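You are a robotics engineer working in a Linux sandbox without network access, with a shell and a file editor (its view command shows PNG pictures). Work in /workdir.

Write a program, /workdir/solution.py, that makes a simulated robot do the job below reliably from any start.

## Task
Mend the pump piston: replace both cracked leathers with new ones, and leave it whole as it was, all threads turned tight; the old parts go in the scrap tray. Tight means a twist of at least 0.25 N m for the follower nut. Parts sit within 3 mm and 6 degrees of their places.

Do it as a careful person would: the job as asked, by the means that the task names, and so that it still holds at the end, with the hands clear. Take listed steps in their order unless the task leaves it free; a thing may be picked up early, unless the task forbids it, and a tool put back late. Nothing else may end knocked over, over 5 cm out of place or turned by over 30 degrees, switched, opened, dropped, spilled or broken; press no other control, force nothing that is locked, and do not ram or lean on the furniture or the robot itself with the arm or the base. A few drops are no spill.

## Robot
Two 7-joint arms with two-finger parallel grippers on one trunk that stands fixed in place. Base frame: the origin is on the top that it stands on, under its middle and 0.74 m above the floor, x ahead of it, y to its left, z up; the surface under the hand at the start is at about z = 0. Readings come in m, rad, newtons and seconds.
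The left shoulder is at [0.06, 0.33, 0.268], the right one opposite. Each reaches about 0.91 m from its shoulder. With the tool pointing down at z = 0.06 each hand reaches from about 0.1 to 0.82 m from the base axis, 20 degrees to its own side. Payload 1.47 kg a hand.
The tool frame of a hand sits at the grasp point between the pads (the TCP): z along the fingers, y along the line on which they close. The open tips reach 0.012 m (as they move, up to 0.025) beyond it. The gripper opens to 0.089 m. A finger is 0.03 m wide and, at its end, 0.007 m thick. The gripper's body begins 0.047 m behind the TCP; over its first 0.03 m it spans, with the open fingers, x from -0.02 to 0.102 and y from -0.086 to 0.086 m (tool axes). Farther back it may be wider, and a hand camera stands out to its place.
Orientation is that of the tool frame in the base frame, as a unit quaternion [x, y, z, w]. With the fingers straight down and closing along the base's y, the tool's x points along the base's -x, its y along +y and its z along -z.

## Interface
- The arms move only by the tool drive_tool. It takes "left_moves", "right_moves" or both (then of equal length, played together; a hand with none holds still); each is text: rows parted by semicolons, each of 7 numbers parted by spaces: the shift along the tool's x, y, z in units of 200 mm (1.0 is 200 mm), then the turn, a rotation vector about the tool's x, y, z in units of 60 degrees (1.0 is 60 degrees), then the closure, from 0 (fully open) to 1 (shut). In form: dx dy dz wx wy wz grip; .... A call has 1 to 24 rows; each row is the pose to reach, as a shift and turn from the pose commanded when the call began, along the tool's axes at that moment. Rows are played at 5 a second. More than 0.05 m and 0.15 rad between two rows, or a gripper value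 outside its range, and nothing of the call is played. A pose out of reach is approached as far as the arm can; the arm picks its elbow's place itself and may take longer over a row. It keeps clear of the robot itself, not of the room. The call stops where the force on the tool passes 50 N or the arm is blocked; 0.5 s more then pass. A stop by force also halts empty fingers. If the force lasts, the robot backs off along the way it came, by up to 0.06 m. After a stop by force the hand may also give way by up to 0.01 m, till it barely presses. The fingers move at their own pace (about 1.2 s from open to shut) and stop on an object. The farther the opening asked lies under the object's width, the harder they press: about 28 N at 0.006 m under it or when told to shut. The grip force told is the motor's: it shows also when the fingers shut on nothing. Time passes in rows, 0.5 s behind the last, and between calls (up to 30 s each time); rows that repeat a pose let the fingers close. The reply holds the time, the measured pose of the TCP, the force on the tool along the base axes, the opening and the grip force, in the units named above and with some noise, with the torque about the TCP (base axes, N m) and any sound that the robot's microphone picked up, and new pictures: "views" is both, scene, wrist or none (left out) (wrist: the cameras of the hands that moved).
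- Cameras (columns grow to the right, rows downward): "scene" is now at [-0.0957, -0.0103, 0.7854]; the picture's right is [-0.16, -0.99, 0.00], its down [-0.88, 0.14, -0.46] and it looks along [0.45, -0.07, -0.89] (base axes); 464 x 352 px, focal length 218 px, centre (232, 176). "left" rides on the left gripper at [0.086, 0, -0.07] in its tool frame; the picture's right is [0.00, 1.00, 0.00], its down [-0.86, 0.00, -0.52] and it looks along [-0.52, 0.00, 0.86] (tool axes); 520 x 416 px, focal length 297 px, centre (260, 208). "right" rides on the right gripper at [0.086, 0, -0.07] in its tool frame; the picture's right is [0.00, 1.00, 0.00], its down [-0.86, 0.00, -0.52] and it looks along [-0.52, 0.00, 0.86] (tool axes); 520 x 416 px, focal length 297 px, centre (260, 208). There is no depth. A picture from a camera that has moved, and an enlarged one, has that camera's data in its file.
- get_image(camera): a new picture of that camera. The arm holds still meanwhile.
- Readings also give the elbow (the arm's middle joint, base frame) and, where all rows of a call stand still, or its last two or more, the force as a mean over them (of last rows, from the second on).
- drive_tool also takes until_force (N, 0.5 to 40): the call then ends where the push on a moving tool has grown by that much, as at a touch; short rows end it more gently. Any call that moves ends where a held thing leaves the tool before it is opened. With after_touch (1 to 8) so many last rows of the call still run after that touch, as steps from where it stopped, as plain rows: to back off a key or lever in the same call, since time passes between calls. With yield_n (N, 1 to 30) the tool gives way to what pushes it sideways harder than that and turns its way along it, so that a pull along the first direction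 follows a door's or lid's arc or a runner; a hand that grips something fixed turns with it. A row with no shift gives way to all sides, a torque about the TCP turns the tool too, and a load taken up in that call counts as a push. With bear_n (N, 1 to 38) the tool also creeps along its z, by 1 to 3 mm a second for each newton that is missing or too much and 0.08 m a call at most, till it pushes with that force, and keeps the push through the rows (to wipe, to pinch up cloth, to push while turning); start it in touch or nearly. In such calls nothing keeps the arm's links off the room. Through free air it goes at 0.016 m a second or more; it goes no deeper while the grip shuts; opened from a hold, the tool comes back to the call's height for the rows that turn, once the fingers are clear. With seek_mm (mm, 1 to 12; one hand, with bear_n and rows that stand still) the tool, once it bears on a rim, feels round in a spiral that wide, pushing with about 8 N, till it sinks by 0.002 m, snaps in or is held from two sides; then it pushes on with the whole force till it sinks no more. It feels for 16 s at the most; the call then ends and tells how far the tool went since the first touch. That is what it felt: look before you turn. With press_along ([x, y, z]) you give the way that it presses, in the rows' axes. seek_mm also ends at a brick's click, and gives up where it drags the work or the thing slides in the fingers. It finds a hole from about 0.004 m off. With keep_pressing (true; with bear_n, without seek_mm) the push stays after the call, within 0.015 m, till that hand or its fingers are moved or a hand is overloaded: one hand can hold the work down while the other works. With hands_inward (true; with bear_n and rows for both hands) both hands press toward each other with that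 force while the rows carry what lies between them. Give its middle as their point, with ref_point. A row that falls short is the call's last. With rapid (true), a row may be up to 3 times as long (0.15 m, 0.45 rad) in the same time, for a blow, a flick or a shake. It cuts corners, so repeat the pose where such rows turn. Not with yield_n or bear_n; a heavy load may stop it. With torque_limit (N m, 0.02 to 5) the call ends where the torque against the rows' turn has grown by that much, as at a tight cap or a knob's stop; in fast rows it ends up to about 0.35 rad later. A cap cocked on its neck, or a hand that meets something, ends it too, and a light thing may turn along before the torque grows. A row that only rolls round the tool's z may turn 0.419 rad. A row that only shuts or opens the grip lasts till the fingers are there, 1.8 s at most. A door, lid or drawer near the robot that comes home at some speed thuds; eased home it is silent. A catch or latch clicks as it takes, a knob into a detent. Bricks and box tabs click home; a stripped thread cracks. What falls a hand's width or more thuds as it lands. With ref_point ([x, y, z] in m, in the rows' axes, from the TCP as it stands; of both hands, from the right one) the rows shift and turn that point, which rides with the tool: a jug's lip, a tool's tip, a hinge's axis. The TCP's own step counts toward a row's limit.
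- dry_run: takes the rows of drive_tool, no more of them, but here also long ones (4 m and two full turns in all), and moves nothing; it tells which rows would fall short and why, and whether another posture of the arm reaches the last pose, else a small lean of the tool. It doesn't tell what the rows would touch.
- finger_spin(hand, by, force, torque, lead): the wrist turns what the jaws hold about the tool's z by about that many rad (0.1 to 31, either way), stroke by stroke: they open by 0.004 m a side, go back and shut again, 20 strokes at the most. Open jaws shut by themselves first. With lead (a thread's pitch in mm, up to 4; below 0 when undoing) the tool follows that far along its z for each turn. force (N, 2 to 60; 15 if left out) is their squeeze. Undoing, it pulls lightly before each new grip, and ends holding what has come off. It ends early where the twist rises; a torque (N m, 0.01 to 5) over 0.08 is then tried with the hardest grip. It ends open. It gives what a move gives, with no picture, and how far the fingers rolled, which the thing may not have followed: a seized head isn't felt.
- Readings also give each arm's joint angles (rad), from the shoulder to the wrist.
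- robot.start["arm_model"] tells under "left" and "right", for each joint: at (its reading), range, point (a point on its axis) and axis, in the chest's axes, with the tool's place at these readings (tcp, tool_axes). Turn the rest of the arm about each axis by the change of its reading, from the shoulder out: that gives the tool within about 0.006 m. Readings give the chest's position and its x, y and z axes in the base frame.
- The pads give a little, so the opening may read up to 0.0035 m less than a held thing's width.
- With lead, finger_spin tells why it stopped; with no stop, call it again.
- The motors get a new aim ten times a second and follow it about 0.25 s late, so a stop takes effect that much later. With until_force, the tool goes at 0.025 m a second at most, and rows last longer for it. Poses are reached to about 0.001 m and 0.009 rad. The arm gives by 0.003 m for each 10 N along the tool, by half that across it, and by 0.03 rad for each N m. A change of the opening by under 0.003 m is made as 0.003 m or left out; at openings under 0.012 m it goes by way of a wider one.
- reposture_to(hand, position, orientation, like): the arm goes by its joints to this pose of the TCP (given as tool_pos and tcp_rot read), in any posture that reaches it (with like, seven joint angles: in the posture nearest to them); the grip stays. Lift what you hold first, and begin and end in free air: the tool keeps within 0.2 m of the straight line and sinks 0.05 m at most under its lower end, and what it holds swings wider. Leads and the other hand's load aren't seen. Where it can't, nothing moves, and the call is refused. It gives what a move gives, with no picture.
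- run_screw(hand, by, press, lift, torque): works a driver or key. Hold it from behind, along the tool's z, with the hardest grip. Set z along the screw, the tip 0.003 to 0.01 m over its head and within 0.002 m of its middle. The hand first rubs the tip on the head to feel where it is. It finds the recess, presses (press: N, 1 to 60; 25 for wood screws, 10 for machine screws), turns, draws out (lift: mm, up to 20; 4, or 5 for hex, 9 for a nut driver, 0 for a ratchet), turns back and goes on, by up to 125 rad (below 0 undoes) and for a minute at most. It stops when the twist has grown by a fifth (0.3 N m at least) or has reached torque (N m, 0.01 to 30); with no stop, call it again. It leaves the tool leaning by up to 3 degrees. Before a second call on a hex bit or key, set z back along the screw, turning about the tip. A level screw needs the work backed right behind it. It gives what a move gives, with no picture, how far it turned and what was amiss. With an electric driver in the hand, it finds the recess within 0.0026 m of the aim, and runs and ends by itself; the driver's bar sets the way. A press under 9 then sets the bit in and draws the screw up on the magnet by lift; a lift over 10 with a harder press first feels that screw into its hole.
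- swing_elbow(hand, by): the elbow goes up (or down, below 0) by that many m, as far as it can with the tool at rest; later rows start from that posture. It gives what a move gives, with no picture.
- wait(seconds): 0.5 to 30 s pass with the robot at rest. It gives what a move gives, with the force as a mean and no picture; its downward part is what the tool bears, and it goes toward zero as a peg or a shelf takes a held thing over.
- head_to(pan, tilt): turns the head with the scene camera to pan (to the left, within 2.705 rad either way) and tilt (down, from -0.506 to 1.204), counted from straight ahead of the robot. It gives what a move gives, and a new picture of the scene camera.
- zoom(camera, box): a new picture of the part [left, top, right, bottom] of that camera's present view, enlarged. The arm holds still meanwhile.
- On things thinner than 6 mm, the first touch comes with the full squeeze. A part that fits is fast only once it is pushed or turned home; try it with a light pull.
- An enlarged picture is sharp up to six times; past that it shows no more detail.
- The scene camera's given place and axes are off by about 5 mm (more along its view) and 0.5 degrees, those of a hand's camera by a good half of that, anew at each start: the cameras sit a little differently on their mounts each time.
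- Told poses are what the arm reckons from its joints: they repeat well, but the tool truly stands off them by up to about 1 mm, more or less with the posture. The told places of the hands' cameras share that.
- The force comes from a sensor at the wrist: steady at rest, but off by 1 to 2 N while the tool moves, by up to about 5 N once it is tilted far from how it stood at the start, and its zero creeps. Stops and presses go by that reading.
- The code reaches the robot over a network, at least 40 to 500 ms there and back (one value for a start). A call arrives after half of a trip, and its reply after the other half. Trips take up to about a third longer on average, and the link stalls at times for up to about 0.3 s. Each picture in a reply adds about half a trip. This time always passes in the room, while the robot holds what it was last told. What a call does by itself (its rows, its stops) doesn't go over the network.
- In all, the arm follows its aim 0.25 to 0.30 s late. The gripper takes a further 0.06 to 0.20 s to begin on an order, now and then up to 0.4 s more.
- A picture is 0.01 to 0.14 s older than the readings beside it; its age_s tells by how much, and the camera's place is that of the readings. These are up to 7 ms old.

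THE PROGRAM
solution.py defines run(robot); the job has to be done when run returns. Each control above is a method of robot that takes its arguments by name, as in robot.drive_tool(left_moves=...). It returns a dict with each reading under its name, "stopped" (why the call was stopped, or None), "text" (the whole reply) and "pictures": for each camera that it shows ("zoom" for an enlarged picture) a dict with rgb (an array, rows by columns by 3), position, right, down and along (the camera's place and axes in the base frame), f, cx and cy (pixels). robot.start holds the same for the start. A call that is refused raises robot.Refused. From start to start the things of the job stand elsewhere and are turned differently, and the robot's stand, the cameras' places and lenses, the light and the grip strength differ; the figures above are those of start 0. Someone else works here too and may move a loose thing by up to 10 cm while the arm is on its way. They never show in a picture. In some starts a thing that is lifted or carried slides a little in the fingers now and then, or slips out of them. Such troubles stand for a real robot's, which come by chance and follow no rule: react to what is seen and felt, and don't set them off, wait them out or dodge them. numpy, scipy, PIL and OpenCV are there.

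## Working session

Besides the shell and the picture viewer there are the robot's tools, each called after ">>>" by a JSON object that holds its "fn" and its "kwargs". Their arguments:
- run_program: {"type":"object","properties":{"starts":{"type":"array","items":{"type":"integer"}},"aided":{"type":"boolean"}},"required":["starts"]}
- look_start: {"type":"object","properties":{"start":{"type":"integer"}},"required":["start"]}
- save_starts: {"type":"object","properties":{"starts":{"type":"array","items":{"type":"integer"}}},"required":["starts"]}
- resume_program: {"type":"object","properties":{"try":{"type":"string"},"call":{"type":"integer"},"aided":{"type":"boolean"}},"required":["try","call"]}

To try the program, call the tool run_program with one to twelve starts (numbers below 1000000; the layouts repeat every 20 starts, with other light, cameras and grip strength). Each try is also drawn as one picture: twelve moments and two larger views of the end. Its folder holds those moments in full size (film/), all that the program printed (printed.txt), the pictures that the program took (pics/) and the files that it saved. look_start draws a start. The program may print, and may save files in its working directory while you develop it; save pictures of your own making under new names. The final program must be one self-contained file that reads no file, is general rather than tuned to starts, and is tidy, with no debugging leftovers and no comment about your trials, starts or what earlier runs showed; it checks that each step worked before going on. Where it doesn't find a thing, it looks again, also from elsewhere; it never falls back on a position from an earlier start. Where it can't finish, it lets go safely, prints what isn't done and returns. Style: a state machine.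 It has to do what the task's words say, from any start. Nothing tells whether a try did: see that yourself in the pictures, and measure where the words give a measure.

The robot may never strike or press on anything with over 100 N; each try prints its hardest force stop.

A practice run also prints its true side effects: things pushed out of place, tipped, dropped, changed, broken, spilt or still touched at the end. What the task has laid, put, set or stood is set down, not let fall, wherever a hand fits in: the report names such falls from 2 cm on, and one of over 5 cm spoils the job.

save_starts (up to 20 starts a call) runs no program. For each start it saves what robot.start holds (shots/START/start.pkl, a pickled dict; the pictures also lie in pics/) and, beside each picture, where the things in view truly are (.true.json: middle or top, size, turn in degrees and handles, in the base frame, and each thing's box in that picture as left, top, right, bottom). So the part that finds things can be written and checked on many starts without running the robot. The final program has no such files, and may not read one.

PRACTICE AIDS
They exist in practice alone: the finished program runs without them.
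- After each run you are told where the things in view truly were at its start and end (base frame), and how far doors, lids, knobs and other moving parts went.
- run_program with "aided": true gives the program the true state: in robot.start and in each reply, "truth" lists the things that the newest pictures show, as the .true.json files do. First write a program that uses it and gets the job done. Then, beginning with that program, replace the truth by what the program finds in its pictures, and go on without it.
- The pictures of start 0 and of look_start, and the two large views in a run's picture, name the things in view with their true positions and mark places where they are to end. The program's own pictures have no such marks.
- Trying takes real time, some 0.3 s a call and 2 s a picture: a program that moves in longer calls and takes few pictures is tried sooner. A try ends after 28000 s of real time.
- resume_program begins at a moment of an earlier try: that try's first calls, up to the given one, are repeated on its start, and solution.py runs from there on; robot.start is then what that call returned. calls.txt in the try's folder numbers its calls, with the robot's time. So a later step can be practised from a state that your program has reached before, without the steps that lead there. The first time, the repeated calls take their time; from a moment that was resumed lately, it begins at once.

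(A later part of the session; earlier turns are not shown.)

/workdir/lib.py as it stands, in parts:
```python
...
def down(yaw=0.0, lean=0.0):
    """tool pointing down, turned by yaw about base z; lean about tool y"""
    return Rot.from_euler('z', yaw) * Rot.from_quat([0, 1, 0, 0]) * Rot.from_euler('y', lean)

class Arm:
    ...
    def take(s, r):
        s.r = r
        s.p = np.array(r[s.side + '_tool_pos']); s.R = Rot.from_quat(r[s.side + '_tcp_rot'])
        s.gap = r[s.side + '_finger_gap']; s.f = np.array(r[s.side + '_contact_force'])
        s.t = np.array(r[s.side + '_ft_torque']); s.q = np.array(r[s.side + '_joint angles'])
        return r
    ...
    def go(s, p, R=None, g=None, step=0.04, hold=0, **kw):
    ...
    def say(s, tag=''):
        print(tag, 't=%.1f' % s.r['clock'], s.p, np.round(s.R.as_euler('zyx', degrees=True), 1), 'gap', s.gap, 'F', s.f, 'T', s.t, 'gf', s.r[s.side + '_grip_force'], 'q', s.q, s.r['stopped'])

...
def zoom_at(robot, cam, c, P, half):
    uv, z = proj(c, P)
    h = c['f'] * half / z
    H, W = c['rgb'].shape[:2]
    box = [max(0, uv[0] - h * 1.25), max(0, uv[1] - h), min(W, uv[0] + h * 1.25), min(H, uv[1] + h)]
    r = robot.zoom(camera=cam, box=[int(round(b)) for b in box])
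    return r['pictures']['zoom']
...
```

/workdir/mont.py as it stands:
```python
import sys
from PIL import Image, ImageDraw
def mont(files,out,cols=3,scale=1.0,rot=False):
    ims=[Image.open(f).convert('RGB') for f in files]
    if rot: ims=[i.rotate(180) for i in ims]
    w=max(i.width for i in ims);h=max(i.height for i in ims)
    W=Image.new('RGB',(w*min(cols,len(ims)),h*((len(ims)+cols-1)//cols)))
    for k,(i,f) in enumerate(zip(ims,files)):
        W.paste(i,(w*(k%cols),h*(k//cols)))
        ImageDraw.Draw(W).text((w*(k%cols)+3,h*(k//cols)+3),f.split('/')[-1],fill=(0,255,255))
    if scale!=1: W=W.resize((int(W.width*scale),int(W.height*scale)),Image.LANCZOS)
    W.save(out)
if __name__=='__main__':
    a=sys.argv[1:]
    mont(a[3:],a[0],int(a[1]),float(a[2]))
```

```bash
cd /workdir; ls runs; for d in runs/01[3-6]*; do sed 's/ F .* q / q /' $d/printed.txt; done; python3 mont.py pics/m.png 6 0.7 $(for d in runs/01[3-6]*; do ls $d/pics/*scene.png | sed -n '2,7p'; done)
```

```text
002_start1
003_start2
004_start2
005_start2
006_start2
007_start2
008_start2
009_start2
010_start2
011_start2
012_start2
014_start0
014_start17
014_start18
014_start6
start t=0.0 [0.389  0.0462 0.3074] [ 180.    0. -180.] gap 0.0889 q [ 0.614 -0.154  0.091  1.979  0.014  1.316 -2.442] None
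[0.0631, 0.3219, 0.5661]
start t=0.0 [ 0.3734 -0.2735  0.3668] [ 180.    0. -180.] gap 0.0889 q [ 1.442 -0.887 -0.73   2.087 -0.553  1.763 -2.33 ] None
[0.0691, -0.5353, 0.4841]
 t=1.6 [0.3588 0.0468 0.48  ] [-1.800e+02  1.000e-01  1.799e+02] gap 0.0889 q [ 0.625 -0.098  0.12   1.412  0.012  1.826 -2.395] None
[0.0751, 0.311, 0.5649]
 t=4.1 [0.2399 0.2993 0.561 ] [-1.800e+02  1.000e-01  1.799e+02] gap 0.0889 q [ 0.565 -0.613 -0.147  1.52  -0.105  2.225 -2.759] None
[-0.0421, 0.4041, 0.5379]
 t=5.3 [ 0.3429 -0.2735  0.4798] [ 1.800e+02  1.000e-01 -1.799e+02] gap 0.0889 q [ 1.466 -0.752 -0.6    1.726 -0.447  2.03  -2.347] None
[0.0719, -0.501, 0.511]
 t=7.0 [ 0.2399 -0.2999  0.5606] [ 1.800e+02  1.000e-01 -1.799e+02] gap 0.0889 q [ 1.37  -0.744 -0.353  1.489 -0.33   2.335 -2.271] None
[0.0449, -0.4918, 0.5168]
[-6.340e-02 -1.000e-04  8.629e-01]
[-0.1252  0.0893  0.8437]
[-0.1253 -0.0895  0.8437]
[-8.970e-02 -2.000e-04  9.236e-01]
[-0.2422  0.0493  0.8435]
start t=0.0 [0.367  0.4218 0.3891] [180.    0.  179.9] gap 0.0888 q [-0.974 -0.588  0.454  2.04   0.248  1.639  2.571] None
[0.0102, 0.2149, 0.5382]
start t=0.0 [0.3889 0.0469 0.3606] [ 180.    0. -180.] gap 0.0888 q [ 0.75   0.084  0.11   1.56  -0.009  1.497 -2.281] None
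[0.1118, -0.273, 0.556]
 t=1.3 [0.3368 0.4216 0.4805] [ 1.799e+02  1.000e-01 -1.800e+02] gap 0.0888 q [-0.983 -0.545  0.379  1.745  0.206  1.901  2.557] None
[0.0152, 0.228, 0.5441]
 t=3.0 [0.2397 0.3006 0.5597] [ 1.799e+02  1.000e-01 -1.800e+02] gap 0.0888 q [-0.925 -0.721  0.333  1.503  0.297  2.307  2.676] None
[-0.0198, 0.1948, 0.5209]
 t=4.6 [0.3583 0.0465 0.4796] [ 180.    0. -180.] gap 0.0888 q [ 0.777  0.175  0.152  1.087 -0.028  1.881 -2.222] None
[0.1271, -0.253, 0.5481]
 t=7.3 [ 0.2398 -0.3     0.5606] [ 180.     0.  -179.8] gap 0.0888 q [ 0.637 -0.621 -0.173  1.52  -0.124  2.229 -2.721] None
[-0.0379, -0.4139, 0.5362]
[-6.330e-02 -1.000e-04  8.627e-01]
[-0.1251  0.0894  0.8437]
[-0.1254 -0.0894  0.8437]
[-8.980e-02  1.000e-04  9.237e-01]
[-0.2422  0.0494  0.8437]
start t=0.0 [ 0.456  -0.0791  0.3651] [ 180.    0. -180.] gap 0.0888 q [ 0.716  0.367  0.12   1.173 -0.044  1.606 -2.314] None
[0.1719, 0.224, 0.523]
start t=0.0 [ 0.357  -0.5031  0.3832] [179.9   0.  180. ] gap 0.0888 q [-1.035 -0.475  0.368  2.011  0.166  1.578  2.436] None
[0.03, -0.2421, 0.551]
 t=1.4 [ 0.4301 -0.0787  0.463 ] [180.    0.  179.9] gap 0.0888 q [ 0.803  0.667  0.131  0.361 -0.094  2.115 -2.285] None
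[0.209, 0.1651, 0.466]
 t=5.4 [0.2404 0.2995 0.5598] [ 180.    0. -180.] gap 0.0888 q [ 0.606 -0.616 -0.161  1.524 -0.117  2.225 -2.738] None
[-0.0401, 0.4089, 0.537]
 t=6.7 [ 0.3263 -0.503   0.4796] [-1.800e+02  1.000e-01  1.799e+02] gap 0.0888 q [-1.045 -0.433  0.302  1.695  0.131  1.859  2.41 ] None
[0.035, -0.2551, 0.555]
 t=8.6 [ 0.24   -0.2999  0.5608] [-1.800e+02  1.000e-01  1.798e+02] gap 0.0888 q [-0.974 -0.73   0.344  1.492  0.309  2.32   2.644] None
[-0.0142, -0.1889, 0.52]
[-0.0633 -0.      0.8628]
[-0.1252  0.0894  0.8436]
[-0.1253 -0.0894  0.8436]
[-8.970e-02 -1.000e-04  9.237e-01]
[-0.2422  0.0494  0.8437]
start t=0.0 [0.3433 0.3108 0.4106] [ 1.800e+02  1.000e-01 -1.799e+02] gap 0.0888 q [ 1.194 -0.848 -0.581  2.019 -0.445  1.854 -2.489] None
[0.0162, 0.5179, 0.4949]
start t=0.0 [4.627e-01 4.000e-04 3.540e-01] [179.9   0.  180. ] gap 0.0888 q [ 0.515  0.159  0.194  1.491 -0.03   1.496 -2.435] None
[0.1399, -0.2731, 0.5492]
 t=1.0 [0.3129 0.3103 0.48  ] [ 180.     0.2 -180. ] gap 0.0888 q [ 1.185 -0.784 -0.483  1.799 -0.379  2.033 -2.489] None
[0.017, 0.5, 0.5079]
 t=2.3 [0.2403 0.2998 0.5597] [ 179.9    0.3 -179.9] gap 0.0888 q [ 1.152 -0.7   -0.312  1.508 -0.272  2.286 -2.414] None
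[0.0131, 0.4742, 0.524]
 t=3.8 [0.433  0.     0.4793] [ 1.800e+02  1.000e-01 -1.799e+02] gap 0.0888 q [ 0.559  0.26   0.229  0.974 -0.061  1.911 -2.382] None
[0.1589, -0.254, 0.5379]
 t=6.7 [ 0.2396 -0.3006  0.5609] [ 1.799e+02  1.000e-01 -1.799e+02] gap 0.0888 q [ 0.414 -0.602 -0.094  1.52  -0.065  2.218 -2.847] None
[-0.0511, -0.3838, 0.5389]
[-0.0634 -0.      0.8628]
[-0.1253  0.0894  0.8435]
[-0.1253 -0.0894  0.8435]
[-0.0898 -0.      0.9237]
[-0.2422  0.0494  0.8435]
```

View /workdir/pics/m.png

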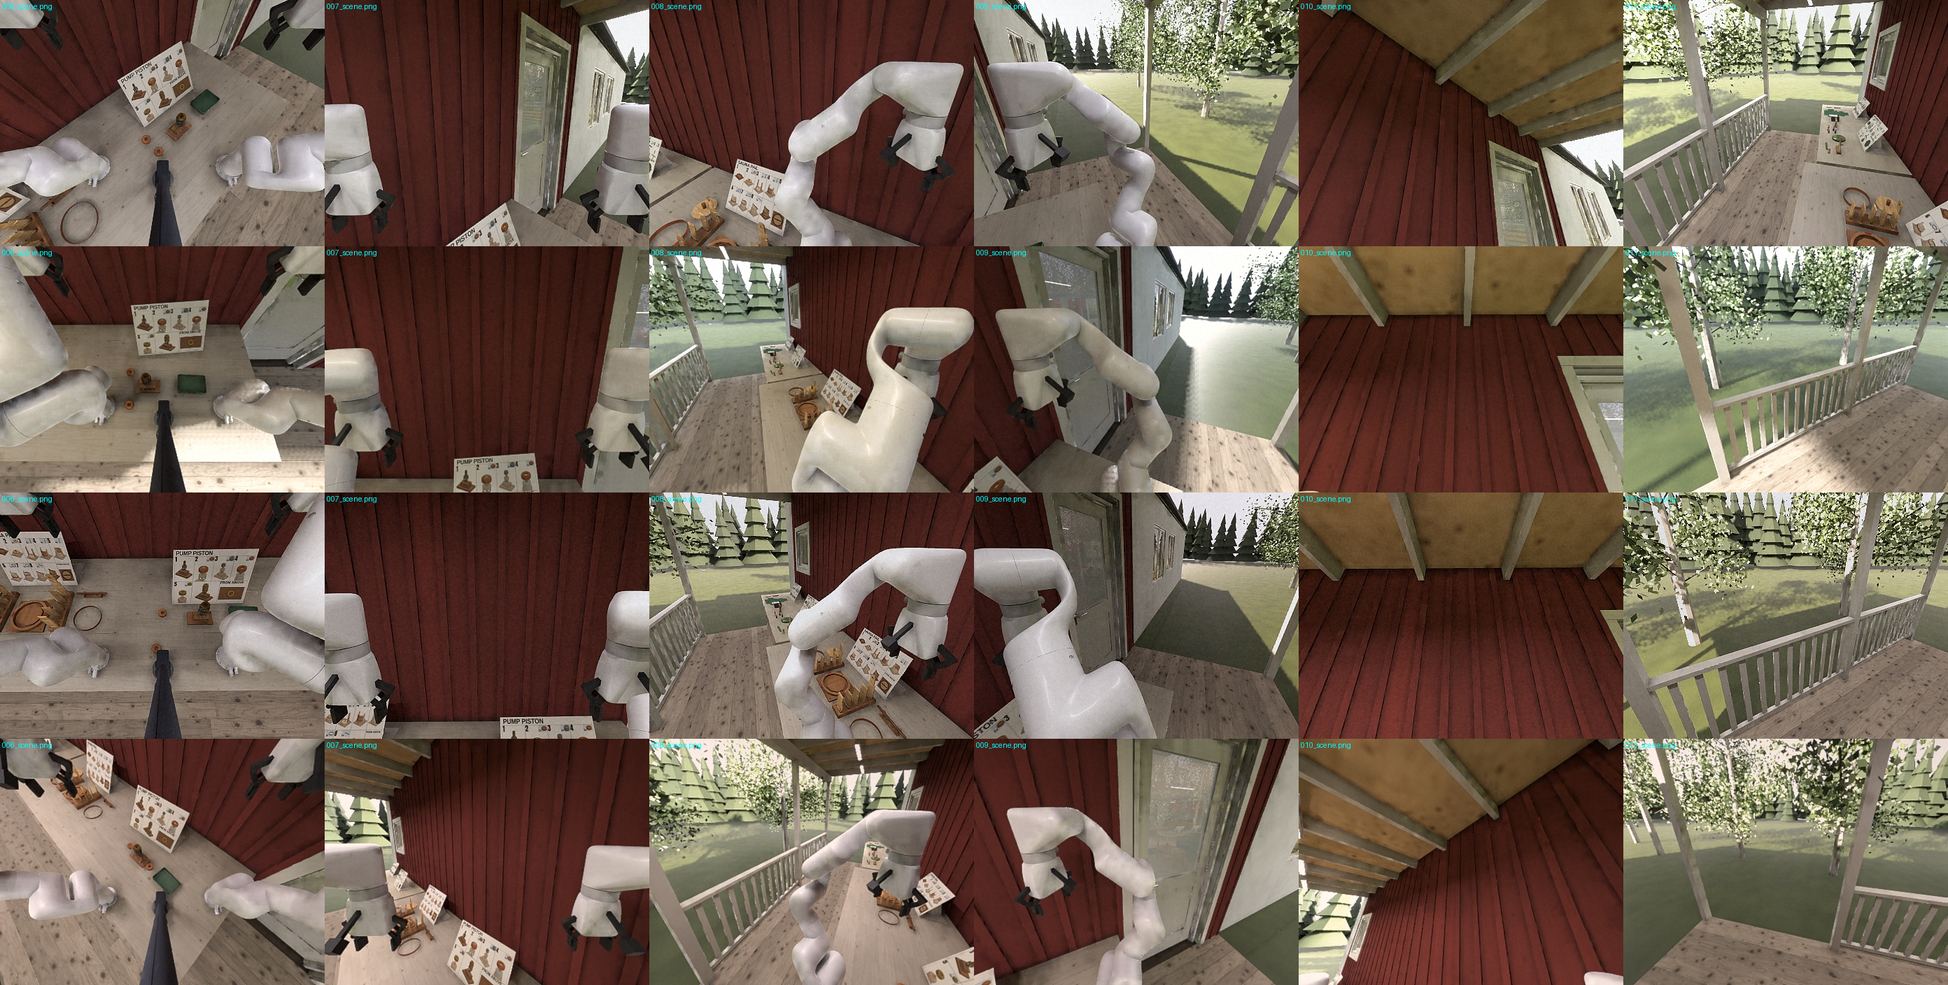

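```bash
cd /workdir; cat > e1.py <<'E'
import json
def run(robot):
    L = Arm(robot, 'left'); R = Arm(robot, 'right')
    for A, s in ((L, 1), (R, -1)):
        A.go([min(A.p[0], 0.33), A.p[1], 0.45]); A.go([0.25, s * 0.32, 0.55])
        A.take(robot.reposture_to(hand=A.side, position=[0.25, s * 0.32, 0.55], orientation=list(down(s * 1.0).as_quat()), like=[1.15, -0.7, -0.31, 1.51, -0.27, 2.29, -1.4])); A.say(); print(A.r[A.side + '_elbow'])
    r = robot.head_to(pan=0, tilt=1.1); c = r['pictures']['scene']
    json.dump(r['truth'], open('truth.json', 'w'))
    for y in (-0.27, 0.15):
        zoom_at(robot, 'scene', c, [0.25, y, 0.03], 0.25)
    R.go([0.26, -0.12, 0.36], down(-np.pi / 2, 0.5)); R.say()
    robot.get_image(camera='right')
    R.go([0.22, 0.05, 0.33], down(-np.pi, 0.3)); R.say()
    robot.get_image(camera='right')
    X = [t['centre'] for t in r['truth'] if t['name'] == 'follower nut'][0]
    R.go([X[0], X[1], 0.24], down(-np.pi / 2)); R.say()
    c = robot.get_image(camera='right')['pictures']['right']
    zoom_at(robot, 'right', c, [X[0], X[1], 0.151], 0.04)
E
cat lib.py e1.py > solution.py
```

```text
(no output)
```

>>> {"fn": "run_program", "kwargs": {"starts": [0,1,2,3,4,5,6,7,8,9,10,11], "aided": true}}

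```text
start 0: the program ran to its end; ended at 23 s after 16 calls; force stops 0; side effects: none; picture: runs/015_start0/film.png
truly, at the start (base frame, m): spacer ring middle [0.276, -0.092, 0.117], turned -45.0 degrees; new leather middle [0.211, 0.091, 0.008], turned -125.0 degrees; new leather middle [0.143, 0.022, 0.008], turned 151.0 degrees; follower nut middle [0.276, -0.092, 0.143], turned -45.0 degrees; cracked leather middle [0.276, -0.092, 0.096], turned -45.0 degrees; cracked leather middle [0.276, -0.092, 0.127], turned -45.0 degrees; scrap tray top [0.46, -0.262, 0.004], turned -48.0 degrees; leaflet middle [0.501, 0.016, 0.133], turned -47.0 degrees; scrap tray middle [0.46, -0.262, 0.014], turned -48.0 degrees
truly, at the end (base frame, m): spacer ring middle [0.276, -0.092, 0.117], turned -45.0 degrees; new leather middle [0.211, 0.091, 0.008], turned -125.0 degrees; new leather middle [0.143, 0.022, 0.008], turned 151.0 degrees; follower nut middle [0.276, -0.092, 0.143], turned -45.0 degrees; cracked leather middle [0.276, -0.092, 0.096], turned -45.0 degrees; cracked leather middle [0.276, -0.092, 0.127], turned -45.0 degrees; scrap tray top [0.46, -0.262, 0.004], turned -48.0 degrees; leaflet middle [0.501, 0.016, 0.133], turned -47.0 degrees; scrap tray middle [0.46, -0.262, 0.014], turned -48.0 degrees
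 t=7.5 [0.2503 0.3195 0.55  ] [ 1.228e+02  1.000e-01 -1.799e+02] gap 0.0889 F [ 0.1 -0.2 -0.2] T [0.03 0.01 0.  ] gf 0.1 q [ 1.126 -0.73  -0.346  1.548 -0.302  2.271 -1.475] None
[0.0081, 0.4809, 0.5191]
 t=12.1 [ 0.2496 -0.3196  0.5498] [-1.227e+02 -1.000e-01  1.798e+02] gap 0.0889 F [ 0.5 -0.2  0.3] T [0.03 0.07 0.01] gf 0.1 q [ 1.126 -0.728 -0.346  1.546 -0.3    2.274 -1.477] None
[0.0079, -0.4799, 0.52]
 t=16.0 [ 0.2602 -0.1203  0.3605] [-9.020e+01 -1.000e-01 -1.516e+02] gap 0.0889 F [ 0.3 -0.5  0. ] T [0.05 0.02 0.01] gf 0.0 q [ 0.935 -0.96  -0.276  2.508  0.147  1.236 -0.862] None
 t=19.3 [0.221  0.0507 0.3321] [   0.3   17.5 -179.7] gap 0.0889 F [0.7 0.4 0.3] T [-0.05  0.1   0.01] gf 0.2 q [ 0.258 -0.522  0.852  2.107  0.127  1.241  1.044] None
 t=22.6 [ 0.2757 -0.0917  0.2392] [ -90.2   -0.2 -179.9] gap 0.0889 F [0.3 0.2 0.2] T [-0.02  0.04  0.01] gf 0.0 q [ 0.667 -0.525  0.141  2.491  0.082  1.175 -0.815] None

start 1: the program ran to its end; ended at 24 s after 16 calls; force stops 0; side effects: none; picture: runs/015_start1/film.png
truly, at the start (base frame, m): spacer ring middle [0.28, -0.11, 0.117], turned -90.0 degrees; new leather middle [0.317, 0.162, 0.008], turned 152.0 degrees; new leather middle [0.336, -0.004, 0.008], turned 84.0 degrees; follower nut middle [0.28, -0.11, 0.143], turned -90.0 degrees; cracked leather middle [0.28, -0.11, 0.096], turned -90.0 degrees; cracked leather middle [0.28, -0.11, 0.127], turned -90.0 degrees; scrap tray top [0.29, -0.36, 0.004], turned -93.0 degrees; leaflet middle [0.532, -0.033, 0.133], turned -99.0 degrees; scrap tray middle [0.29, -0.36, 0.014], turned -93.0 degrees
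truly, at the end (base frame, m): spacer ring middle [0.28, -0.11, 0.117], turned -90.0 degrees; new leather middle [0.317, 0.162, 0.008], turned 152.0 degrees; new leather middle [0.336, -0.004, 0.008], turned 84.0 degrees; follower nut middle [0.28, -0.11, 0.143], turned -90.0 degrees; cracked leather middle [0.28, -0.11, 0.096], turned -90.0 degrees; cracked leather middle [0.28, -0.11, 0.127], turned -90.0 degrees; scrap tray top [0.29, -0.36, 0.004], turned -93.0 degrees; leaflet middle [0.532, -0.033, 0.133], turned -99.0 degrees; scrap tray middle [0.29, -0.36, 0.014], turned -93.0 degrees
 t=7.0 [0.2505 0.3194 0.5501] [ 122.8    0.3 -180. ] gap 0.0887 F [ 0.   0.  -0.2] T [-0.01  0.01 -0.01] gf 0.1 q [ 1.133 -0.733 -0.344  1.548 -0.305  2.271 -1.471] None
[0.008, 0.482, 0.5189]
 t=11.7 [ 0.25   -0.3195  0.5495] [-1.224e+02 -1.000e-01  1.799e+02] gap 0.0887 F [0.5 0.  0.2] T [0.01 0.07 0.  ] gf 0.1 q [ 1.126 -0.73  -0.346  1.548 -0.3    2.272 -1.471] None
[0.0079, -0.4811, 0.519]
 t=16.0 [ 0.259  -0.1201  0.3603] [ -90.3   -0.4 -151.7] gap 0.0887 F [-0.2 -0.2 -0.5] T [ 0.04 -0.05 -0.02] gf 0.1 q [ 0.937 -0.958 -0.276  2.508  0.147  1.241 -0.866] None
 t=19.6 [0.2201 0.05   0.3319] [   0.3   17.4 -179.5] gap 0.0887 F [ 0.2 -0.1  0.4] T [0.01 0.04 0.01] gf 0.1 q [ 0.257 -0.531  0.852  2.11   0.138  1.241  1.037] None
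 t=23.0 [ 0.281  -0.1103  0.2396] [-9.000e+01 -1.000e-01  1.798e+02] gap 0.0887 F [0.4 0.4 0.2] T [-0.06  0.05  0.  ] gf 0.0 q [ 0.665 -0.559  0.101  2.515  0.058  1.189 -0.841] None

start 2: the program ran to its end; ended at 26 s after 16 calls; force stops 0; side effects: none; picture: runs/015_start2/film.png
truly, at the start (base frame, m): new leather middle [0.21, 0.155, 0.008], turned -79.0 degrees; new leather middle [0.334, 0.134, 0.008], turned 43.0 degrees; follower nut middle [0.28, -0.11, 0.143], turned -90.0 degrees; cracked leather middle [0.28, -0.11, 0.096], turned -90.0 degrees; cracked leather middle [0.28, -0.11, 0.127], turned -90.0 degrees; scrap tray top [0.29, -0.36, 0.004], turned -93.0 degrees; leaflet middle [0.523, 0.014, 0.133], turned -87.0 degrees; scrap tray middle [0.29, -0.36, 0.014], turned -93.0 degrees
truly, at the end (base frame, m): spacer ring middle [0.28, -0.11, 0.117], turned -90.0 degrees; new leather middle [0.21, 0.155, 0.008], turned -79.0 degrees; new leather middle [0.334, 0.134, 0.008], turned 43.0 degrees; follower nut middle [0.28, -0.11, 0.143], turned -90.0 degrees; cracked leather middle [0.28, -0.11, 0.096], turned -90.0 degrees; cracked leather middle [0.28, -0.11, 0.127], turned -90.0 degrees; scrap tray top [0.29, -0.36, 0.004], turned -93.0 degrees; leaflet middle [0.523, 0.014, 0.133], turned -87.0 degrees; scrap tray middle [0.29, -0.36, 0.014], turned -93.0 degrees
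 t=6.5 [0.2498 0.3195 0.5497] [1.228e+02 1.000e-01 1.799e+02] gap 0.0889 F [0.1 0.1 0. ] T [-0.01  0.01  0.  ] gf 0.0 q [ 1.126 -0.731 -0.346  1.55  -0.302  2.271 -1.473] None
[0.0082, 0.4812, 0.5192]
 t=12.0 [ 0.2497 -0.3203  0.5497] [-1.228e+02 -1.000e-01  1.799e+02] gap 0.0889 F [0.1 0.  0.2] T [0.01 0.02 0.  ] gf 0.0 q [ 1.129 -0.731 -0.347  1.546 -0.302  2.274 -1.475] None
[0.0082, -0.481, 0.5189]
 t=17.0 [ 0.2607 -0.1198  0.3615] [ -90.1   -0.  -151.7] gap 0.0889 F [ 0.  -0.1  0.1] T [ 0.02 -0.01 -0.02] gf 0.1 q [ 0.937 -0.956 -0.274  2.505  0.145  1.237 -0.86 ] None
 t=20.8 [0.2203 0.0511 0.331 ] [ 1.000e-01  1.740e+01 -1.797e+02] gap 0.0889 F [-0.2 -0.5  0.3] T [ 0.09 -0.03  0.02] gf 0.0 q [ 0.262 -0.52   0.852  2.108  0.126  1.239  1.044] None
 t=24.6 [ 0.2794 -0.1104  0.238 ] [ -90.     0.  -179.7] gap 0.0889 F [ 0.  -0.2 -0.3] T [0.02 0.02 0.  ] gf 0.2 q [ 0.672 -0.567  0.096  2.525  0.059  1.178 -0.841] None

start 3: the program ran to its end; ended at 20 s after 16 calls; force stops 0; side effects: none; picture: runs/015_start3/film.png
truly, at the start (base frame, m): spacer ring middle [0.276, -0.092, 0.117], turned -45.0 degrees; new leather middle [0.191, 0.091, 0.008], turned -48.0 degrees; new leather middle [0.277, 0.014, 0.008], turned 145.0 degrees; follower nut middle [0.276, -0.092, 0.143], turned -45.0 degrees; cracked leather middle [0.276, -0.092, 0.096], turned -45.0 degrees; cracked leather middle [0.276, -0.092, 0.127], turned -45.0 degrees; scrap tray top [0.46, -0.262, 0.004], turned -48.0 degrees; leaflet middle [0.501, 0.043, 0.133], turned -40.0 degrees; scrap tray middle [0.46, -0.262, 0.014], turned -48.0 degrees
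truly, at the end (base frame, m): spacer ring middle [0.276, -0.092, 0.117], turned -45.0 degrees; new leather middle [0.191, 0.091, 0.008], turned -48.0 degrees; new leather middle [0.277, 0.014, 0.008], turned 145.0 degrees; follower nut middle [0.276, -0.092, 0.143], turned -45.0 degrees; cracked leather middle [0.276, -0.092, 0.096], turned -45.0 degrees; cracked leather middle [0.276, -0.092, 0.127], turned -45.0 degrees; scrap tray top [0.46, -0.262, 0.004], turned -48.0 degrees; leaflet middle [0.501, 0.043, 0.133], turned -40.0 degrees; scrap tray middle [0.46, -0.262, 0.014], turned -48.0 degrees
 t=5.2 [0.2499 0.3202 0.5501] [ 122.6    0.2 -179.9] gap 0.0888 F [ 0.   0.1 -0.2] T [-0.03 -0.01  0.  ] gf 0.1 q [ 1.126 -0.731 -0.344  1.548 -0.304  2.271 -1.475] None
[0.0071, 0.4808, 0.5189]
 t=9.8 [ 0.2495 -0.3198  0.5498] [-1.226e+02  1.000e-01  1.799e+02] gap 0.0888 F [ 0.5 -0.1  0.1] T [0.02 0.06 0.  ] gf 0.0 q [ 1.124 -0.731 -0.344  1.548 -0.3    2.272 -1.473] None
[0.007, -0.4809, 0.5191]
 t=13.4 [ 0.2596 -0.1207  0.3607] [ -90.1   -0.  -151.5] gap 0.0888 F [-0.1  0.4  0.2] T [-0.06 -0.05 -0.01] gf 0.0 q [ 0.932 -0.962 -0.272  2.51   0.148  1.237 -0.864] None
 t=16.6 [0.2196 0.0508 0.3307] [ 1.000e-01  1.720e+01 -1.797e+02] gap 0.0888 F [ 0.1 -0.1  0.3] T [ 0.01  0.01 -0.01] gf 0.0 q [ 0.262 -0.52   0.852  2.107  0.129  1.243  1.042] None
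 t=19.8 [ 0.2762 -0.0921  0.2402] [-9.030e+01 -1.000e-01  1.798e+02] gap 0.0888 F [-0.1 -0.2 -0.1] T [ 0.04 -0.01 -0.01] gf 0.1 q [ 0.663 -0.524  0.147  2.487  0.079  1.18  -0.815] None

start 4: the program ran to its end; ended at 20 s after 16 calls; force stops 0; side effects: none; picture: runs/015_start4/film.png
truly, at the start (base frame, m): new leather middle [0.221, 0.025, 0.008], turned 76.0 degrees; new leather middle [0.228, 0.216, 0.008], turned -147.0 degrees; follower nut middle [0.28, -0.11, 0.143], turned -90.0 degrees; cracked leather middle [0.28, -0.11, 0.096], turned -90.0 degrees; cracked leather middle [0.28, -0.11, 0.127], turned -90.0 degrees; scrap tray top [0.29, -0.36, 0.004], turned -93.0 degrees; leaflet middle [0.548, -0.047, 0.133], turned -103.0 degrees; scrap tray middle [0.29, -0.36, 0.014], turned -93.0 degrees
truly, at the end (base frame, m): spacer ring middle [0.28, -0.11, 0.117], turned -90.0 degrees; new leather middle [0.221, 0.025, 0.008], turned 76.0 degrees; new leather middle [0.228, 0.216, 0.008], turned -147.0 degrees; follower nut middle [0.28, -0.11, 0.143], turned -90.0 degrees; cracked leather middle [0.28, -0.11, 0.096], turned -90.0 degrees; cracked leather middle [0.28, -0.11, 0.127], turned -90.0 degrees; scrap tray top [0.29, -0.36, 0.004], turned -93.0 degrees; leaflet middle [0.548, -0.047, 0.133], turned -103.0 degrees; scrap tray middle [0.29, -0.36, 0.014], turned -93.0 degrees
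 t=5.6 [0.2499 0.3204 0.5501] [ 122.8    0.2 -179.9] gap 0.0887 F [-0.1 -0.1  0.1] T [ 0.01 -0.01 -0.01] gf 0.1 q [ 1.131 -0.733 -0.344  1.548 -0.305  2.274 -1.475] None
[0.0078, 0.4821, 0.5189]
 t=9.6 [ 0.2504 -0.3197  0.5498] [-122.8    0.   179.8] gap 0.0887 F [ 0.2  0.  -0.8] T [0.   0.04 0.01] gf 0.1 q [ 1.127 -0.73  -0.346  1.546 -0.304  2.272 -1.475] None
[0.0079, -0.4811, 0.5191]
 t=13.2 [ 0.2599 -0.1202  0.3609] [-8.990e+01 -1.000e-01 -1.517e+02] gap 0.0887 F [ 0.6  0.2 -0.3] T [-0.01  0.08  0.05] gf 0.1 q [ 0.93  -0.958 -0.272  2.508  0.15   1.237 -0.862] None
 t=16.4 [0.2196 0.0509 0.3311] [-1.000e-01  1.720e+01 -1.796e+02] gap 0.0887 F [ 0.4  0.2 -0.4] T [-0.03  0.04 -0.01] gf 0.0 q [ 0.255 -0.524  0.853  2.107  0.134  1.244  1.033] None
 t=19.5 [ 0.2807 -0.1101  0.2397] [ -90.    -0.2 -179.7] gap 0.0887 F [ 0.2  0.1 -0.5] T [-0.01  0.03  0.01] gf 0.1 q [ 0.667 -0.564  0.098  2.52   0.061  1.182 -0.843] None

start 5: the program ran to its end; ended at 22 s after 16 calls; force stops 0; side effects: none; picture: runs/015_start5/film.png
truly, at the start (base frame, m): new leather middle [0.196, 0.059, 0.008], turned -108.0 degrees; new leather middle [0.329, 0.059, 0.008], turned -116.0 degrees; follower nut middle [0.28, -0.11, 0.143], turned -90.0 degrees; cracked leather middle [0.28, -0.11, 0.096], turned -90.0 degrees; cracked leather middle [0.28, -0.11, 0.127], turned -90.0 degrees; scrap tray top [0.29, -0.36, 0.004], turned -93.0 degrees; leaflet middle [0.592, -0.067, 0.133], turned -92.0 degrees; scrap tray middle [0.29, -0.36, 0.014], turned -93.0 degrees
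truly, at the end (base frame, m): spacer ring middle [0.28, -0.11, 0.117], turned -90.0 degrees; new leather middle [0.196, 0.059, 0.008], turned -108.0 degrees; new leather middle [0.329, 0.059, 0.008], turned -116.0 degrees; follower nut middle [0.28, -0.11, 0.143], turned -90.0 degrees; cracked leather middle [0.28, -0.11, 0.096], turned -90.0 degrees; cracked leather middle [0.28, -0.11, 0.127], turned -90.0 degrees; scrap tray top [0.29, -0.36, 0.004], turned -93.0 degrees; scrap tray middle [0.29, -0.36, 0.014], turned -93.0 degrees; leaflet middle [0.592, -0.067, 0.133], turned -92.0 degrees
 t=6.2 [0.2496 0.3205 0.5499] [ 122.8    0.2 -179.9] gap 0.0888 F [ 0.  -0.1  0.2] T [ 0.01 -0.02  0.01] gf 0.0 q [ 1.129 -0.733 -0.344  1.55  -0.305  2.272 -1.473] None
[0.0079, 0.4821, 0.519]
 t=10.8 [ 0.2496 -0.3205  0.5501] [-122.8    0.   180. ] gap 0.0888 F [0.2 0.3 0. ] T [-0.05  0.02  0.  ] gf 0.0 q [ 1.127 -0.731 -0.346  1.546 -0.302  2.274 -1.475] None
[0.008, -0.4809, 0.5188]
 t=14.8 [ 0.2611 -0.1199  0.3606] [ -90.    -0.2 -151.5] gap 0.0888 F [-0.6  1.9  0.4] T [-0.29 -0.08 -0.03] gf 0.1 q [ 0.934 -0.956 -0.276  2.508  0.148  1.234 -0.862] None
 t=18.1 [0.2203 0.0511 0.3302] [   0.2   17.2 -179.9] gap 0.0888 F [0.1 0.  0.7] T [0.01 0.04 0.  ] gf 0.1 q [ 0.253 -0.518  0.859  2.105  0.126  1.244  1.045] None
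 t=21.4 [ 0.2797 -0.1106  0.2397] [-90.    0.2 180. ] gap 0.0888 F [0.  0.6 0.1] T [-0.09  0.01 -0.01] gf 0.1 q [ 0.67  -0.567  0.098  2.52   0.056  1.185 -0.84 ] None

start 6: the program ran to its end; ended at 22 s after 16 calls; force stops 0; side effects: none; picture: runs/015_start6/film.png
truly, at the start (base frame, m): spacer ring middle [0.332, 0.149, 0.117], turned -135.0 degrees; new leather middle [0.265, 0.078, 0.008], turned -149.0 degrees; new leather middle [0.436, 0.227, 0.008], turned 92.0 degrees; follower nut middle [0.332, 0.149, 0.143], turned -135.0 degrees; cracked leather middle [0.332, 0.149, 0.096], turned -135.0 degrees; cracked leather middle [0.332, 0.149, 0.127], turned -135.0 degrees; scrap tray top [0.163, -0.035, 0.004], turned -138.0 degrees; leaflet middle [0.583, 0.033, 0.133], turned -129.0 degrees
truly, at the end (base frame, m): spacer ring middle [0.332, 0.149, 0.117], turned -135.0 degrees; new leather middle [0.265, 0.078, 0.008], turned -149.0 degrees; new leather middle [0.436, 0.227, 0.008], turned 92.0 degrees; follower nut middle [0.332, 0.149, 0.143], turned -135.0 degrees; cracked leather middle [0.332, 0.149, 0.096], turned -135.0 degrees; cracked leather middle [0.332, 0.149, 0.127], turned -135.0 degrees; scrap tray top [0.163, -0.035, 0.004], turned -138.0 degrees; leaflet middle [0.583, 0.033, 0.133], turned -129.0 degrees; scrap tray middle [0.163, -0.035, 0.014], turned -138.0 degrees
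 t=4.5 [0.2502 0.3201 0.55  ] [ 1.228e+02  1.000e-01 -1.798e+02] gap 0.0888 F [ 0.  -0.2  0. ] T [0.03 0.   0.  ] gf 0.1 q [ 1.121 -0.73  -0.344  1.546 -0.302  2.271 -1.482] None
[0.0071, 0.4801, 0.519]
 t=11.2 [ 0.2494 -0.3202  0.5497] [-122.8    0.   179.8] gap 0.0888 F [-0.1  0.3 -0.1] T [-0.03 -0.02  0.01] gf 0.1 q [ 1.129 -0.733 -0.344  1.548 -0.305  2.274 -1.473] None
[0.008, -0.4821, 0.5189]
 t=15.0 [ 0.2607 -0.1198  0.361 ] [-8.970e+01 -1.000e-01 -1.515e+02] gap 0.0888 F [-0.1  0.  -0.1] T [ 0.   -0.05 -0.02] gf 0.1 q [ 0.935 -0.958 -0.276  2.508  0.145  1.234 -0.855] None
 t=18.3 [0.2193 0.0506 0.331 ] [ 1.000e-01  1.740e+01 -1.798e+02] gap 0.0888 F [ 0.   0.4 -0.1] T [-0.05 -0.04 -0.02] gf 0.0 q [ 0.264 -0.522  0.85   2.108  0.126  1.243  1.045] None
 t=21.6 [0.3315 0.1501 0.2396] [ -90.1   -0.  -179.8] gap 0.0888 F [-0.2  0.2 -0.2] T [-0.01 -0.02  0.  ] gf 0.0 q [ 0.377  0.358  0.801  1.669 -0.269  1.227 -0.333] None

start 7: the program ran to its end; ended at 24 s after 16 calls; force stops 0; side effects: none; picture: runs/015_start7/film.png
truly, at the start (base frame, m): spacer ring middle [0.28, -0.11, 0.117], turned -90.0 degrees; new leather middle [0.327, 0.094, 0.008], turned 120.0 degrees; new leather middle [0.167, -0.073, 0.008], turned -7.0 degrees; follower nut middle [0.28, -0.11, 0.143], turned -90.0 degrees; cracked leather middle [0.28, -0.11, 0.096], turned -90.0 degrees; cracked leather middle [0.28, -0.11, 0.127], turned -90.0 degrees; scrap tray top [0.29, -0.36, 0.004], turned -93.0 degrees; leaflet middle [0.515, -0.208, 0.133], turned -90.0 degrees; scrap tray middle [0.29, -0.36, 0.014], turned -93.0 degrees
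truly, at the end (base frame, m): spacer ring middle [0.28, -0.11, 0.117], turned -90.0 degrees; new leather middle [0.327, 0.094, 0.008], turned 120.0 degrees; new leather middle [0.167, -0.073, 0.008], turned -7.0 degrees; follower nut middle [0.28, -0.11, 0.143], turned -90.0 degrees; cracked leather middle [0.28, -0.11, 0.096], turned -90.0 degrees; cracked leather middle [0.28, -0.11, 0.127], turned -90.0 degrees; scrap tray top [0.29, -0.36, 0.004], turned -93.0 degrees; leaflet middle [0.515, -0.208, 0.133], turned -90.0 degrees; scrap tray middle [0.29, -0.36, 0.014], turned -93.0 degrees
 t=7.1 [0.2507 0.3196 0.5501] [ 1.228e+02 -1.000e-01  1.797e+02] gap 0.0887 F [-0.2  0.2  0.2] T [-0.02 -0.03  0.  ] gf 0.0 q [ 1.129 -0.73  -0.351  1.545 -0.298  2.271 -1.475] None
[0.0088, 0.481, 0.5188]
 t=11.9 [ 0.2502 -0.3197  0.5498] [-122.8   -0.   179.7] gap 0.0887 F [ 0.1  0.  -0.1] T [0. 0. 0.] gf 0.0 q [ 1.129 -0.73  -0.346  1.548 -0.304  2.272 -1.475] None
[0.008, -0.481, 0.519]
 t=16.3 [ 0.2598 -0.12    0.3612] [ -89.7   -0.  -151.4] gap 0.0887 F [ 0.2 -0.5  0.1] T [0.07 0.01 0.02] gf 0.0 q [ 0.937 -0.963 -0.274  2.51   0.145  1.234 -0.852] None
 t=19.8 [0.2197 0.0504 0.3313] [ 1.000e-01  1.740e+01 -1.797e+02] gap 0.0887 F [-0.1  0.  -0.1] T [ 0.   -0.01 -0.01] gf 0.2 q [ 0.264 -0.524  0.848  2.11   0.129  1.241  1.042] None
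 t=23.2 [ 0.2806 -0.1097  0.2392] [-9.030e+01  1.000e-01 -1.799e+02] gap 0.0887 F [-0.1 -0.2 -0.1] T [ 0.02 -0.01  0.  ] gf 0.0 q [ 0.672 -0.562  0.096  2.52   0.056  1.182 -0.843] None

start 8: the program ran to its end; ended at 21 s after 16 calls; force stops 0; side effects: none; picture: runs/015_start8/film.png
truly, at the start (base frame, m): spacer ring middle [0.23, -0.06, 0.117], turned -90.0 degrees; new leather middle [0.322, -0.042, 0.008], turned -12.0 degrees; new leather middle [0.338, 0.138, 0.008], turned 86.0 degrees; follower nut middle [0.23, -0.06, 0.143], turned -90.0 degrees; cracked leather middle [0.23, -0.06, 0.096], turned -90.0 degrees; cracked leather middle [0.23, -0.06, 0.127], turned -90.0 degrees; scrap tray top [0.24, -0.31, 0.004], turned -93.0 degrees; leaflet middle [0.511, 0.006, 0.133], turned -85.0 degrees; scrap tray middle [0.24, -0.31, 0.014], turned -93.0 degrees
truly, at the end (base frame, m): spacer ring middle [0.23, -0.06, 0.117], turned -90.0 degrees; new leather middle [0.322, -0.042, 0.008], turned -12.0 degrees; new leather middle [0.338, 0.138, 0.008], turned 86.0 degrees; follower nut middle [0.23, -0.06, 0.143], turned -90.0 degrees; cracked leather middle [0.23, -0.06, 0.096], turned -90.0 degrees; cracked leather middle [0.23, -0.06, 0.127], turned -90.0 degrees; scrap tray top [0.24, -0.31, 0.004], turned -93.0 degrees; leaflet middle [0.511, 0.006, 0.133], turned -85.0 degrees; scrap tray middle [0.24, -0.31, 0.014], turned -93.0 degrees
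 t=5.9 [0.2509 0.3193 0.55  ] [122.6   0.  179.7] gap 0.0887 F [-0.1  0.1  0.2] T [-0.01 -0.01  0.  ] gf 0.1 q [ 1.127 -0.731 -0.347  1.546 -0.298  2.267 -1.471] None
[0.0081, 0.481, 0.5189]
 t=10.4 [ 0.2501 -0.3201  0.5497] [-122.6    0.   180. ] gap 0.0887 F [ 0.2 -0.4 -0.3] T [0.06 0.02 0.  ] gf 0.1 q [ 1.126 -0.73  -0.347  1.548 -0.302  2.271 -1.475] None
[0.0081, -0.481, 0.5191]
 t=14.0 [ 0.2594 -0.1202  0.3601] [ -90.1   -0.3 -151.4] gap 0.0887 F [ 0.8 -0.3  0.2] T [0.03 0.1  0.08] gf 0.1 q [ 0.932 -0.962 -0.274  2.512  0.152  1.236 -0.866] None
 t=17.1 [0.2204 0.0502 0.33  ] [ 1.000e-01  1.740e+01 -1.799e+02] gap 0.0887 F [ 0.2 -0.2  0. ] T [0.03 0.03 0.01] gf 0.0 q [ 0.257 -0.522  0.855  2.108  0.129  1.243  1.037] None
 t=20.3 [ 0.2303 -0.0597  0.24  ] [-89.8  -0.  179.8] gap 0.0887 F [-0.1 -0.1 -0.3] T [0.03 0.   0.02] gf 0.0 q [ 0.724 -0.545  0.244  2.492  0.134  1.185 -0.686] None

start 9: the program ran to its end; ended at 22 s after 16 calls; force stops 0; side effects: none; picture: runs/015_start9/film.png
truly, at the start (base frame, m): new leather middle [0.317, 0.104, 0.008], turned -11.0 degrees; new leather middle [0.218, 0.19, 0.008], turned -93.0 degrees; follower nut middle [0.23, -0.06, 0.143], turned -90.0 degrees; cracked leather middle [0.23, -0.06, 0.096], turned -90.0 degrees; cracked leather middle [0.23, -0.06, 0.127], turned -90.0 degrees; scrap tray top [0.24, -0.31, 0.004], turned -93.0 degrees; leaflet middle [0.556, -0.083, 0.133], turned -84.0 degrees; scrap tray middle [0.24, -0.31, 0.014], turned -93.0 degrees
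truly, at the end (base frame, m): spacer ring middle [0.23, -0.06, 0.117], turned -90.0 degrees; new leather middle [0.317, 0.104, 0.008], turned -11.0 degrees; new leather middle [0.218, 0.19, 0.008], turned -93.0 degrees; follower nut middle [0.23, -0.06, 0.143], turned -90.0 degrees; cracked leather middle [0.23, -0.06, 0.096], turned -90.0 degrees; cracked leather middle [0.23, -0.06, 0.127], turned -90.0 degrees; scrap tray top [0.24, -0.31, 0.004], turned -93.0 degrees; scrap tray middle [0.24, -0.31, 0.014], turned -93.0 degrees; leaflet middle [0.556, -0.083, 0.133], turned -84.0 degrees
 t=5.1 [0.2502 0.3202 0.5499] [ 122.6   -0.  -179.7] gap 0.0888 F [-0.2  0.   0. ] T [ 0.   -0.02  0.  ] gf 0.0 q [ 1.131 -0.731 -0.347  1.546 -0.305  2.274 -1.471] None
[0.009, 0.4809, 0.5191]
 t=10.1 [ 0.2494 -0.3202  0.5502] [-1.224e+02 -1.000e-01  1.799e+02] gap 0.0888 F [0.1 0.2 0.1] T [-0.04  0.01  0.  ] gf 0.0 q [ 1.126 -0.73  -0.346  1.546 -0.302  2.274 -1.47 ] None
[0.0078, -0.4811, 0.5189]
 t=14.2 [ 0.2598 -0.1195  0.3598] [ -90.3   -0.2 -151.4] gap 0.0888 F [0.  0.8 0. ] T [-0.09 -0.02 -0.01] gf 0.0 q [ 0.937 -0.962 -0.278  2.515  0.147  1.23  -0.864] None
 t=17.7 [0.2197 0.05   0.3314] [  -0.    17.5 -179.9] gap 0.0888 F [-0.1  0.   0.1] T [ 0.   -0.01  0.  ] gf 0.0 q [ 0.26  -0.524  0.853  2.107  0.127  1.244  1.038] None
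 t=21.2 [ 0.2296 -0.0596  0.2391] [-90.   -0.2 180. ] gap 0.0888 F [-0.2  0.3 -0.2] T [-0.05 -0.02  0.01] gf 0.0 q [ 0.73  -0.545  0.239  2.496  0.138  1.183 -0.688] None

start 10: the program ran to its end; ended at 28 s after 16 calls; force stops 0; side effects: none; picture: runs/015_start10/film.png
truly, at the start (base frame, m): new leather middle [0.289, 0.272, 0.008], turned -67.0 degrees; new leather middle [0.342, 0.006, 0.008], turned -139.0 degrees; follower nut middle [0.23, -0.06, 0.143], turned -90.0 degrees; cracked leather middle [0.23, -0.06, 0.096], turned -90.0 degrees; cracked leather middle [0.23, -0.06, 0.127], turned -90.0 degrees; scrap tray top [0.24, -0.31, 0.004], turned -93.0 degrees; leaflet middle [0.528, -0.131, 0.133], turned -97.0 degrees; scrap tray middle [0.24, -0.31, 0.014], turned -93.0 degrees
truly, at the end (base frame, m): spacer ring middle [0.23, -0.06, 0.117], turned -90.0 degrees; new leather middle [0.289, 0.272, 0.008], turned -67.0 degrees; new leather middle [0.342, 0.006, 0.008], turned -139.0 degrees; follower nut middle [0.23, -0.06, 0.143], turned -90.0 degrees; cracked leather middle [0.23, -0.06, 0.096], turned -90.0 degrees; cracked leather middle [0.23, -0.06, 0.127], turned -90.0 degrees; scrap tray top [0.24, -0.31, 0.004], turned -93.0 degrees; leaflet middle [0.528, -0.131, 0.133], turned -97.0 degrees; scrap tray middle [0.24, -0.31, 0.014], turned -93.0 degrees
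 t=6.1 [0.2499 0.3199 0.5501] [ 1.228e+02  1.000e-01 -1.799e+02] gap 0.0887 F [ 0.   0.  -0.1] T [0.   0.01 0.  ] gf 0.1 q [ 1.127 -0.731 -0.346  1.546 -0.302  2.272 -1.477] None
[0.008, 0.4809, 0.5188]
 t=12.2 [ 0.2495 -0.3199  0.5498] [-1.224e+02 -1.000e-01  1.799e+02] gap 0.0887 F [-0.2  0.2 -0.4] T [-0.02 -0.03  0.  ] gf 0.1 q [ 1.126 -0.73  -0.344  1.548 -0.302  2.274 -1.47 ] None
[0.008, -0.4811, 0.519]
 t=17.8 [ 0.2598 -0.1197  0.3605] [ -90.2   -0.3 -151.8] gap 0.0887 F [ 0.   0.  -0.1] T [0.   0.01 0.01] gf 0.1 q [ 0.935 -0.956 -0.274  2.506  0.148  1.239 -0.862] None
 t=21.9 [0.2199 0.0506 0.3315] [-1.000e-01  1.720e+01 -1.795e+02] gap 0.0887 F [-0.1  0.1 -0.1] T [-0.01 -0.03  0.  ] gf 0.0 q [ 0.26  -0.527  0.85   2.11   0.134  1.241  1.035] None
 t=26.1 [ 0.2298 -0.0604  0.2394] [ -90.2    0.4 -179.8] gap 0.0887 F [-0.2  0.3 -0.4] T [-0.04 -0.03  0.  ] gf 0.2 q [ 0.733 -0.555  0.241  2.503  0.133  1.176 -0.684] None

start 11: the program ran to its end; ended at 25 s after 16 calls; force stops 0; side effects: none; picture: runs/015_start11/film.png
truly, at the start (base frame, m): new leather middle [0.317, 0.088, 0.008], turned -166.0 degrees; new leather middle [0.171, 0.143, 0.008], turned -66.0 degrees; follower nut middle [0.23, -0.06, 0.143], turned -90.0 degrees; cracked leather middle [0.23, -0.06, 0.096], turned -90.0 degrees; cracked leather middle [0.23, -0.06, 0.127], turned -90.0 degrees; scrap tray top [0.24, -0.31, 0.004], turned -93.0 degrees; leaflet middle [0.534, -0.078, 0.133], turned -81.0 degrees; scrap tray middle [0.24, -0.31, 0.014], turned -93.0 degrees
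truly, at the end (base frame, m): spacer ring middle [0.23, -0.06, 0.117], turned -90.0 degrees; new leather middle [0.317, 0.088, 0.008], turned -166.0 degrees; new leather middle [0.171, 0.143, 0.008], turned -66.0 degrees; follower nut middle [0.23, -0.06, 0.143], turned -90.0 degrees; cracked leather middle [0.23, -0.06, 0.096], turned -90.0 degrees; cracked leather middle [0.23, -0.06, 0.127], turned -90.0 degrees; scrap tray top [0.24, -0.31, 0.004], turned -93.0 degrees; leaflet middle [0.534, -0.078, 0.133], turned -81.0 degrees; scrap tray middle [0.24, -0.31, 0.014], turned -93.0 degrees
 t=7.2 [0.2498 0.3197 0.55  ] [ 1.230e+02  1.000e-01 -1.798e+02] gap 0.0888 F [-0.1  0.4 -0.1] T [-0.06 -0.02  0.  ] gf 0.1 q [ 1.127 -0.73  -0.344  1.546 -0.304  2.272 -1.478] None
[0.008, 0.4809, 0.5189]
 t=12.4 [ 0.2497 -0.32    0.5499] [-1.226e+02  1.000e-01  1.799e+02] gap 0.0888 F [-0.1  0.2 -0.3] T [-0.03  0.    0.01] gf 0.1 q [ 1.127 -0.731 -0.346  1.546 -0.304  2.272 -1.473] None
[0.008, -0.4812, 0.519]
 t=17.0 [ 0.2592 -0.1201  0.3603] [ -90.1   -0.  -151.7] gap 0.0888 F [-0.1  0.5  0.2] T [-0.12  0.03  0.02] gf 0.0 q [ 0.934 -0.962 -0.271  2.513  0.147  1.236 -0.86 ] None
 t=20.7 [0.2208 0.0503 0.3311] [   0.3   17.  -179.7] gap 0.0888 F [-0.2  0.3  0.1] T [-0.05  0.    0.  ] gf 0.0 q [ 0.26  -0.518  0.848  2.107  0.133  1.244  1.038] None
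 t=24.3 [ 0.2296 -0.0596  0.2399] [-90.6  -0.2 180. ] gap 0.0888 F [-0.1  0.2  0.3] T [-0.03 -0.02  0.01] gf 0.0 q [ 0.731 -0.546  0.239  2.494  0.134  1.185 -0.696] None
```

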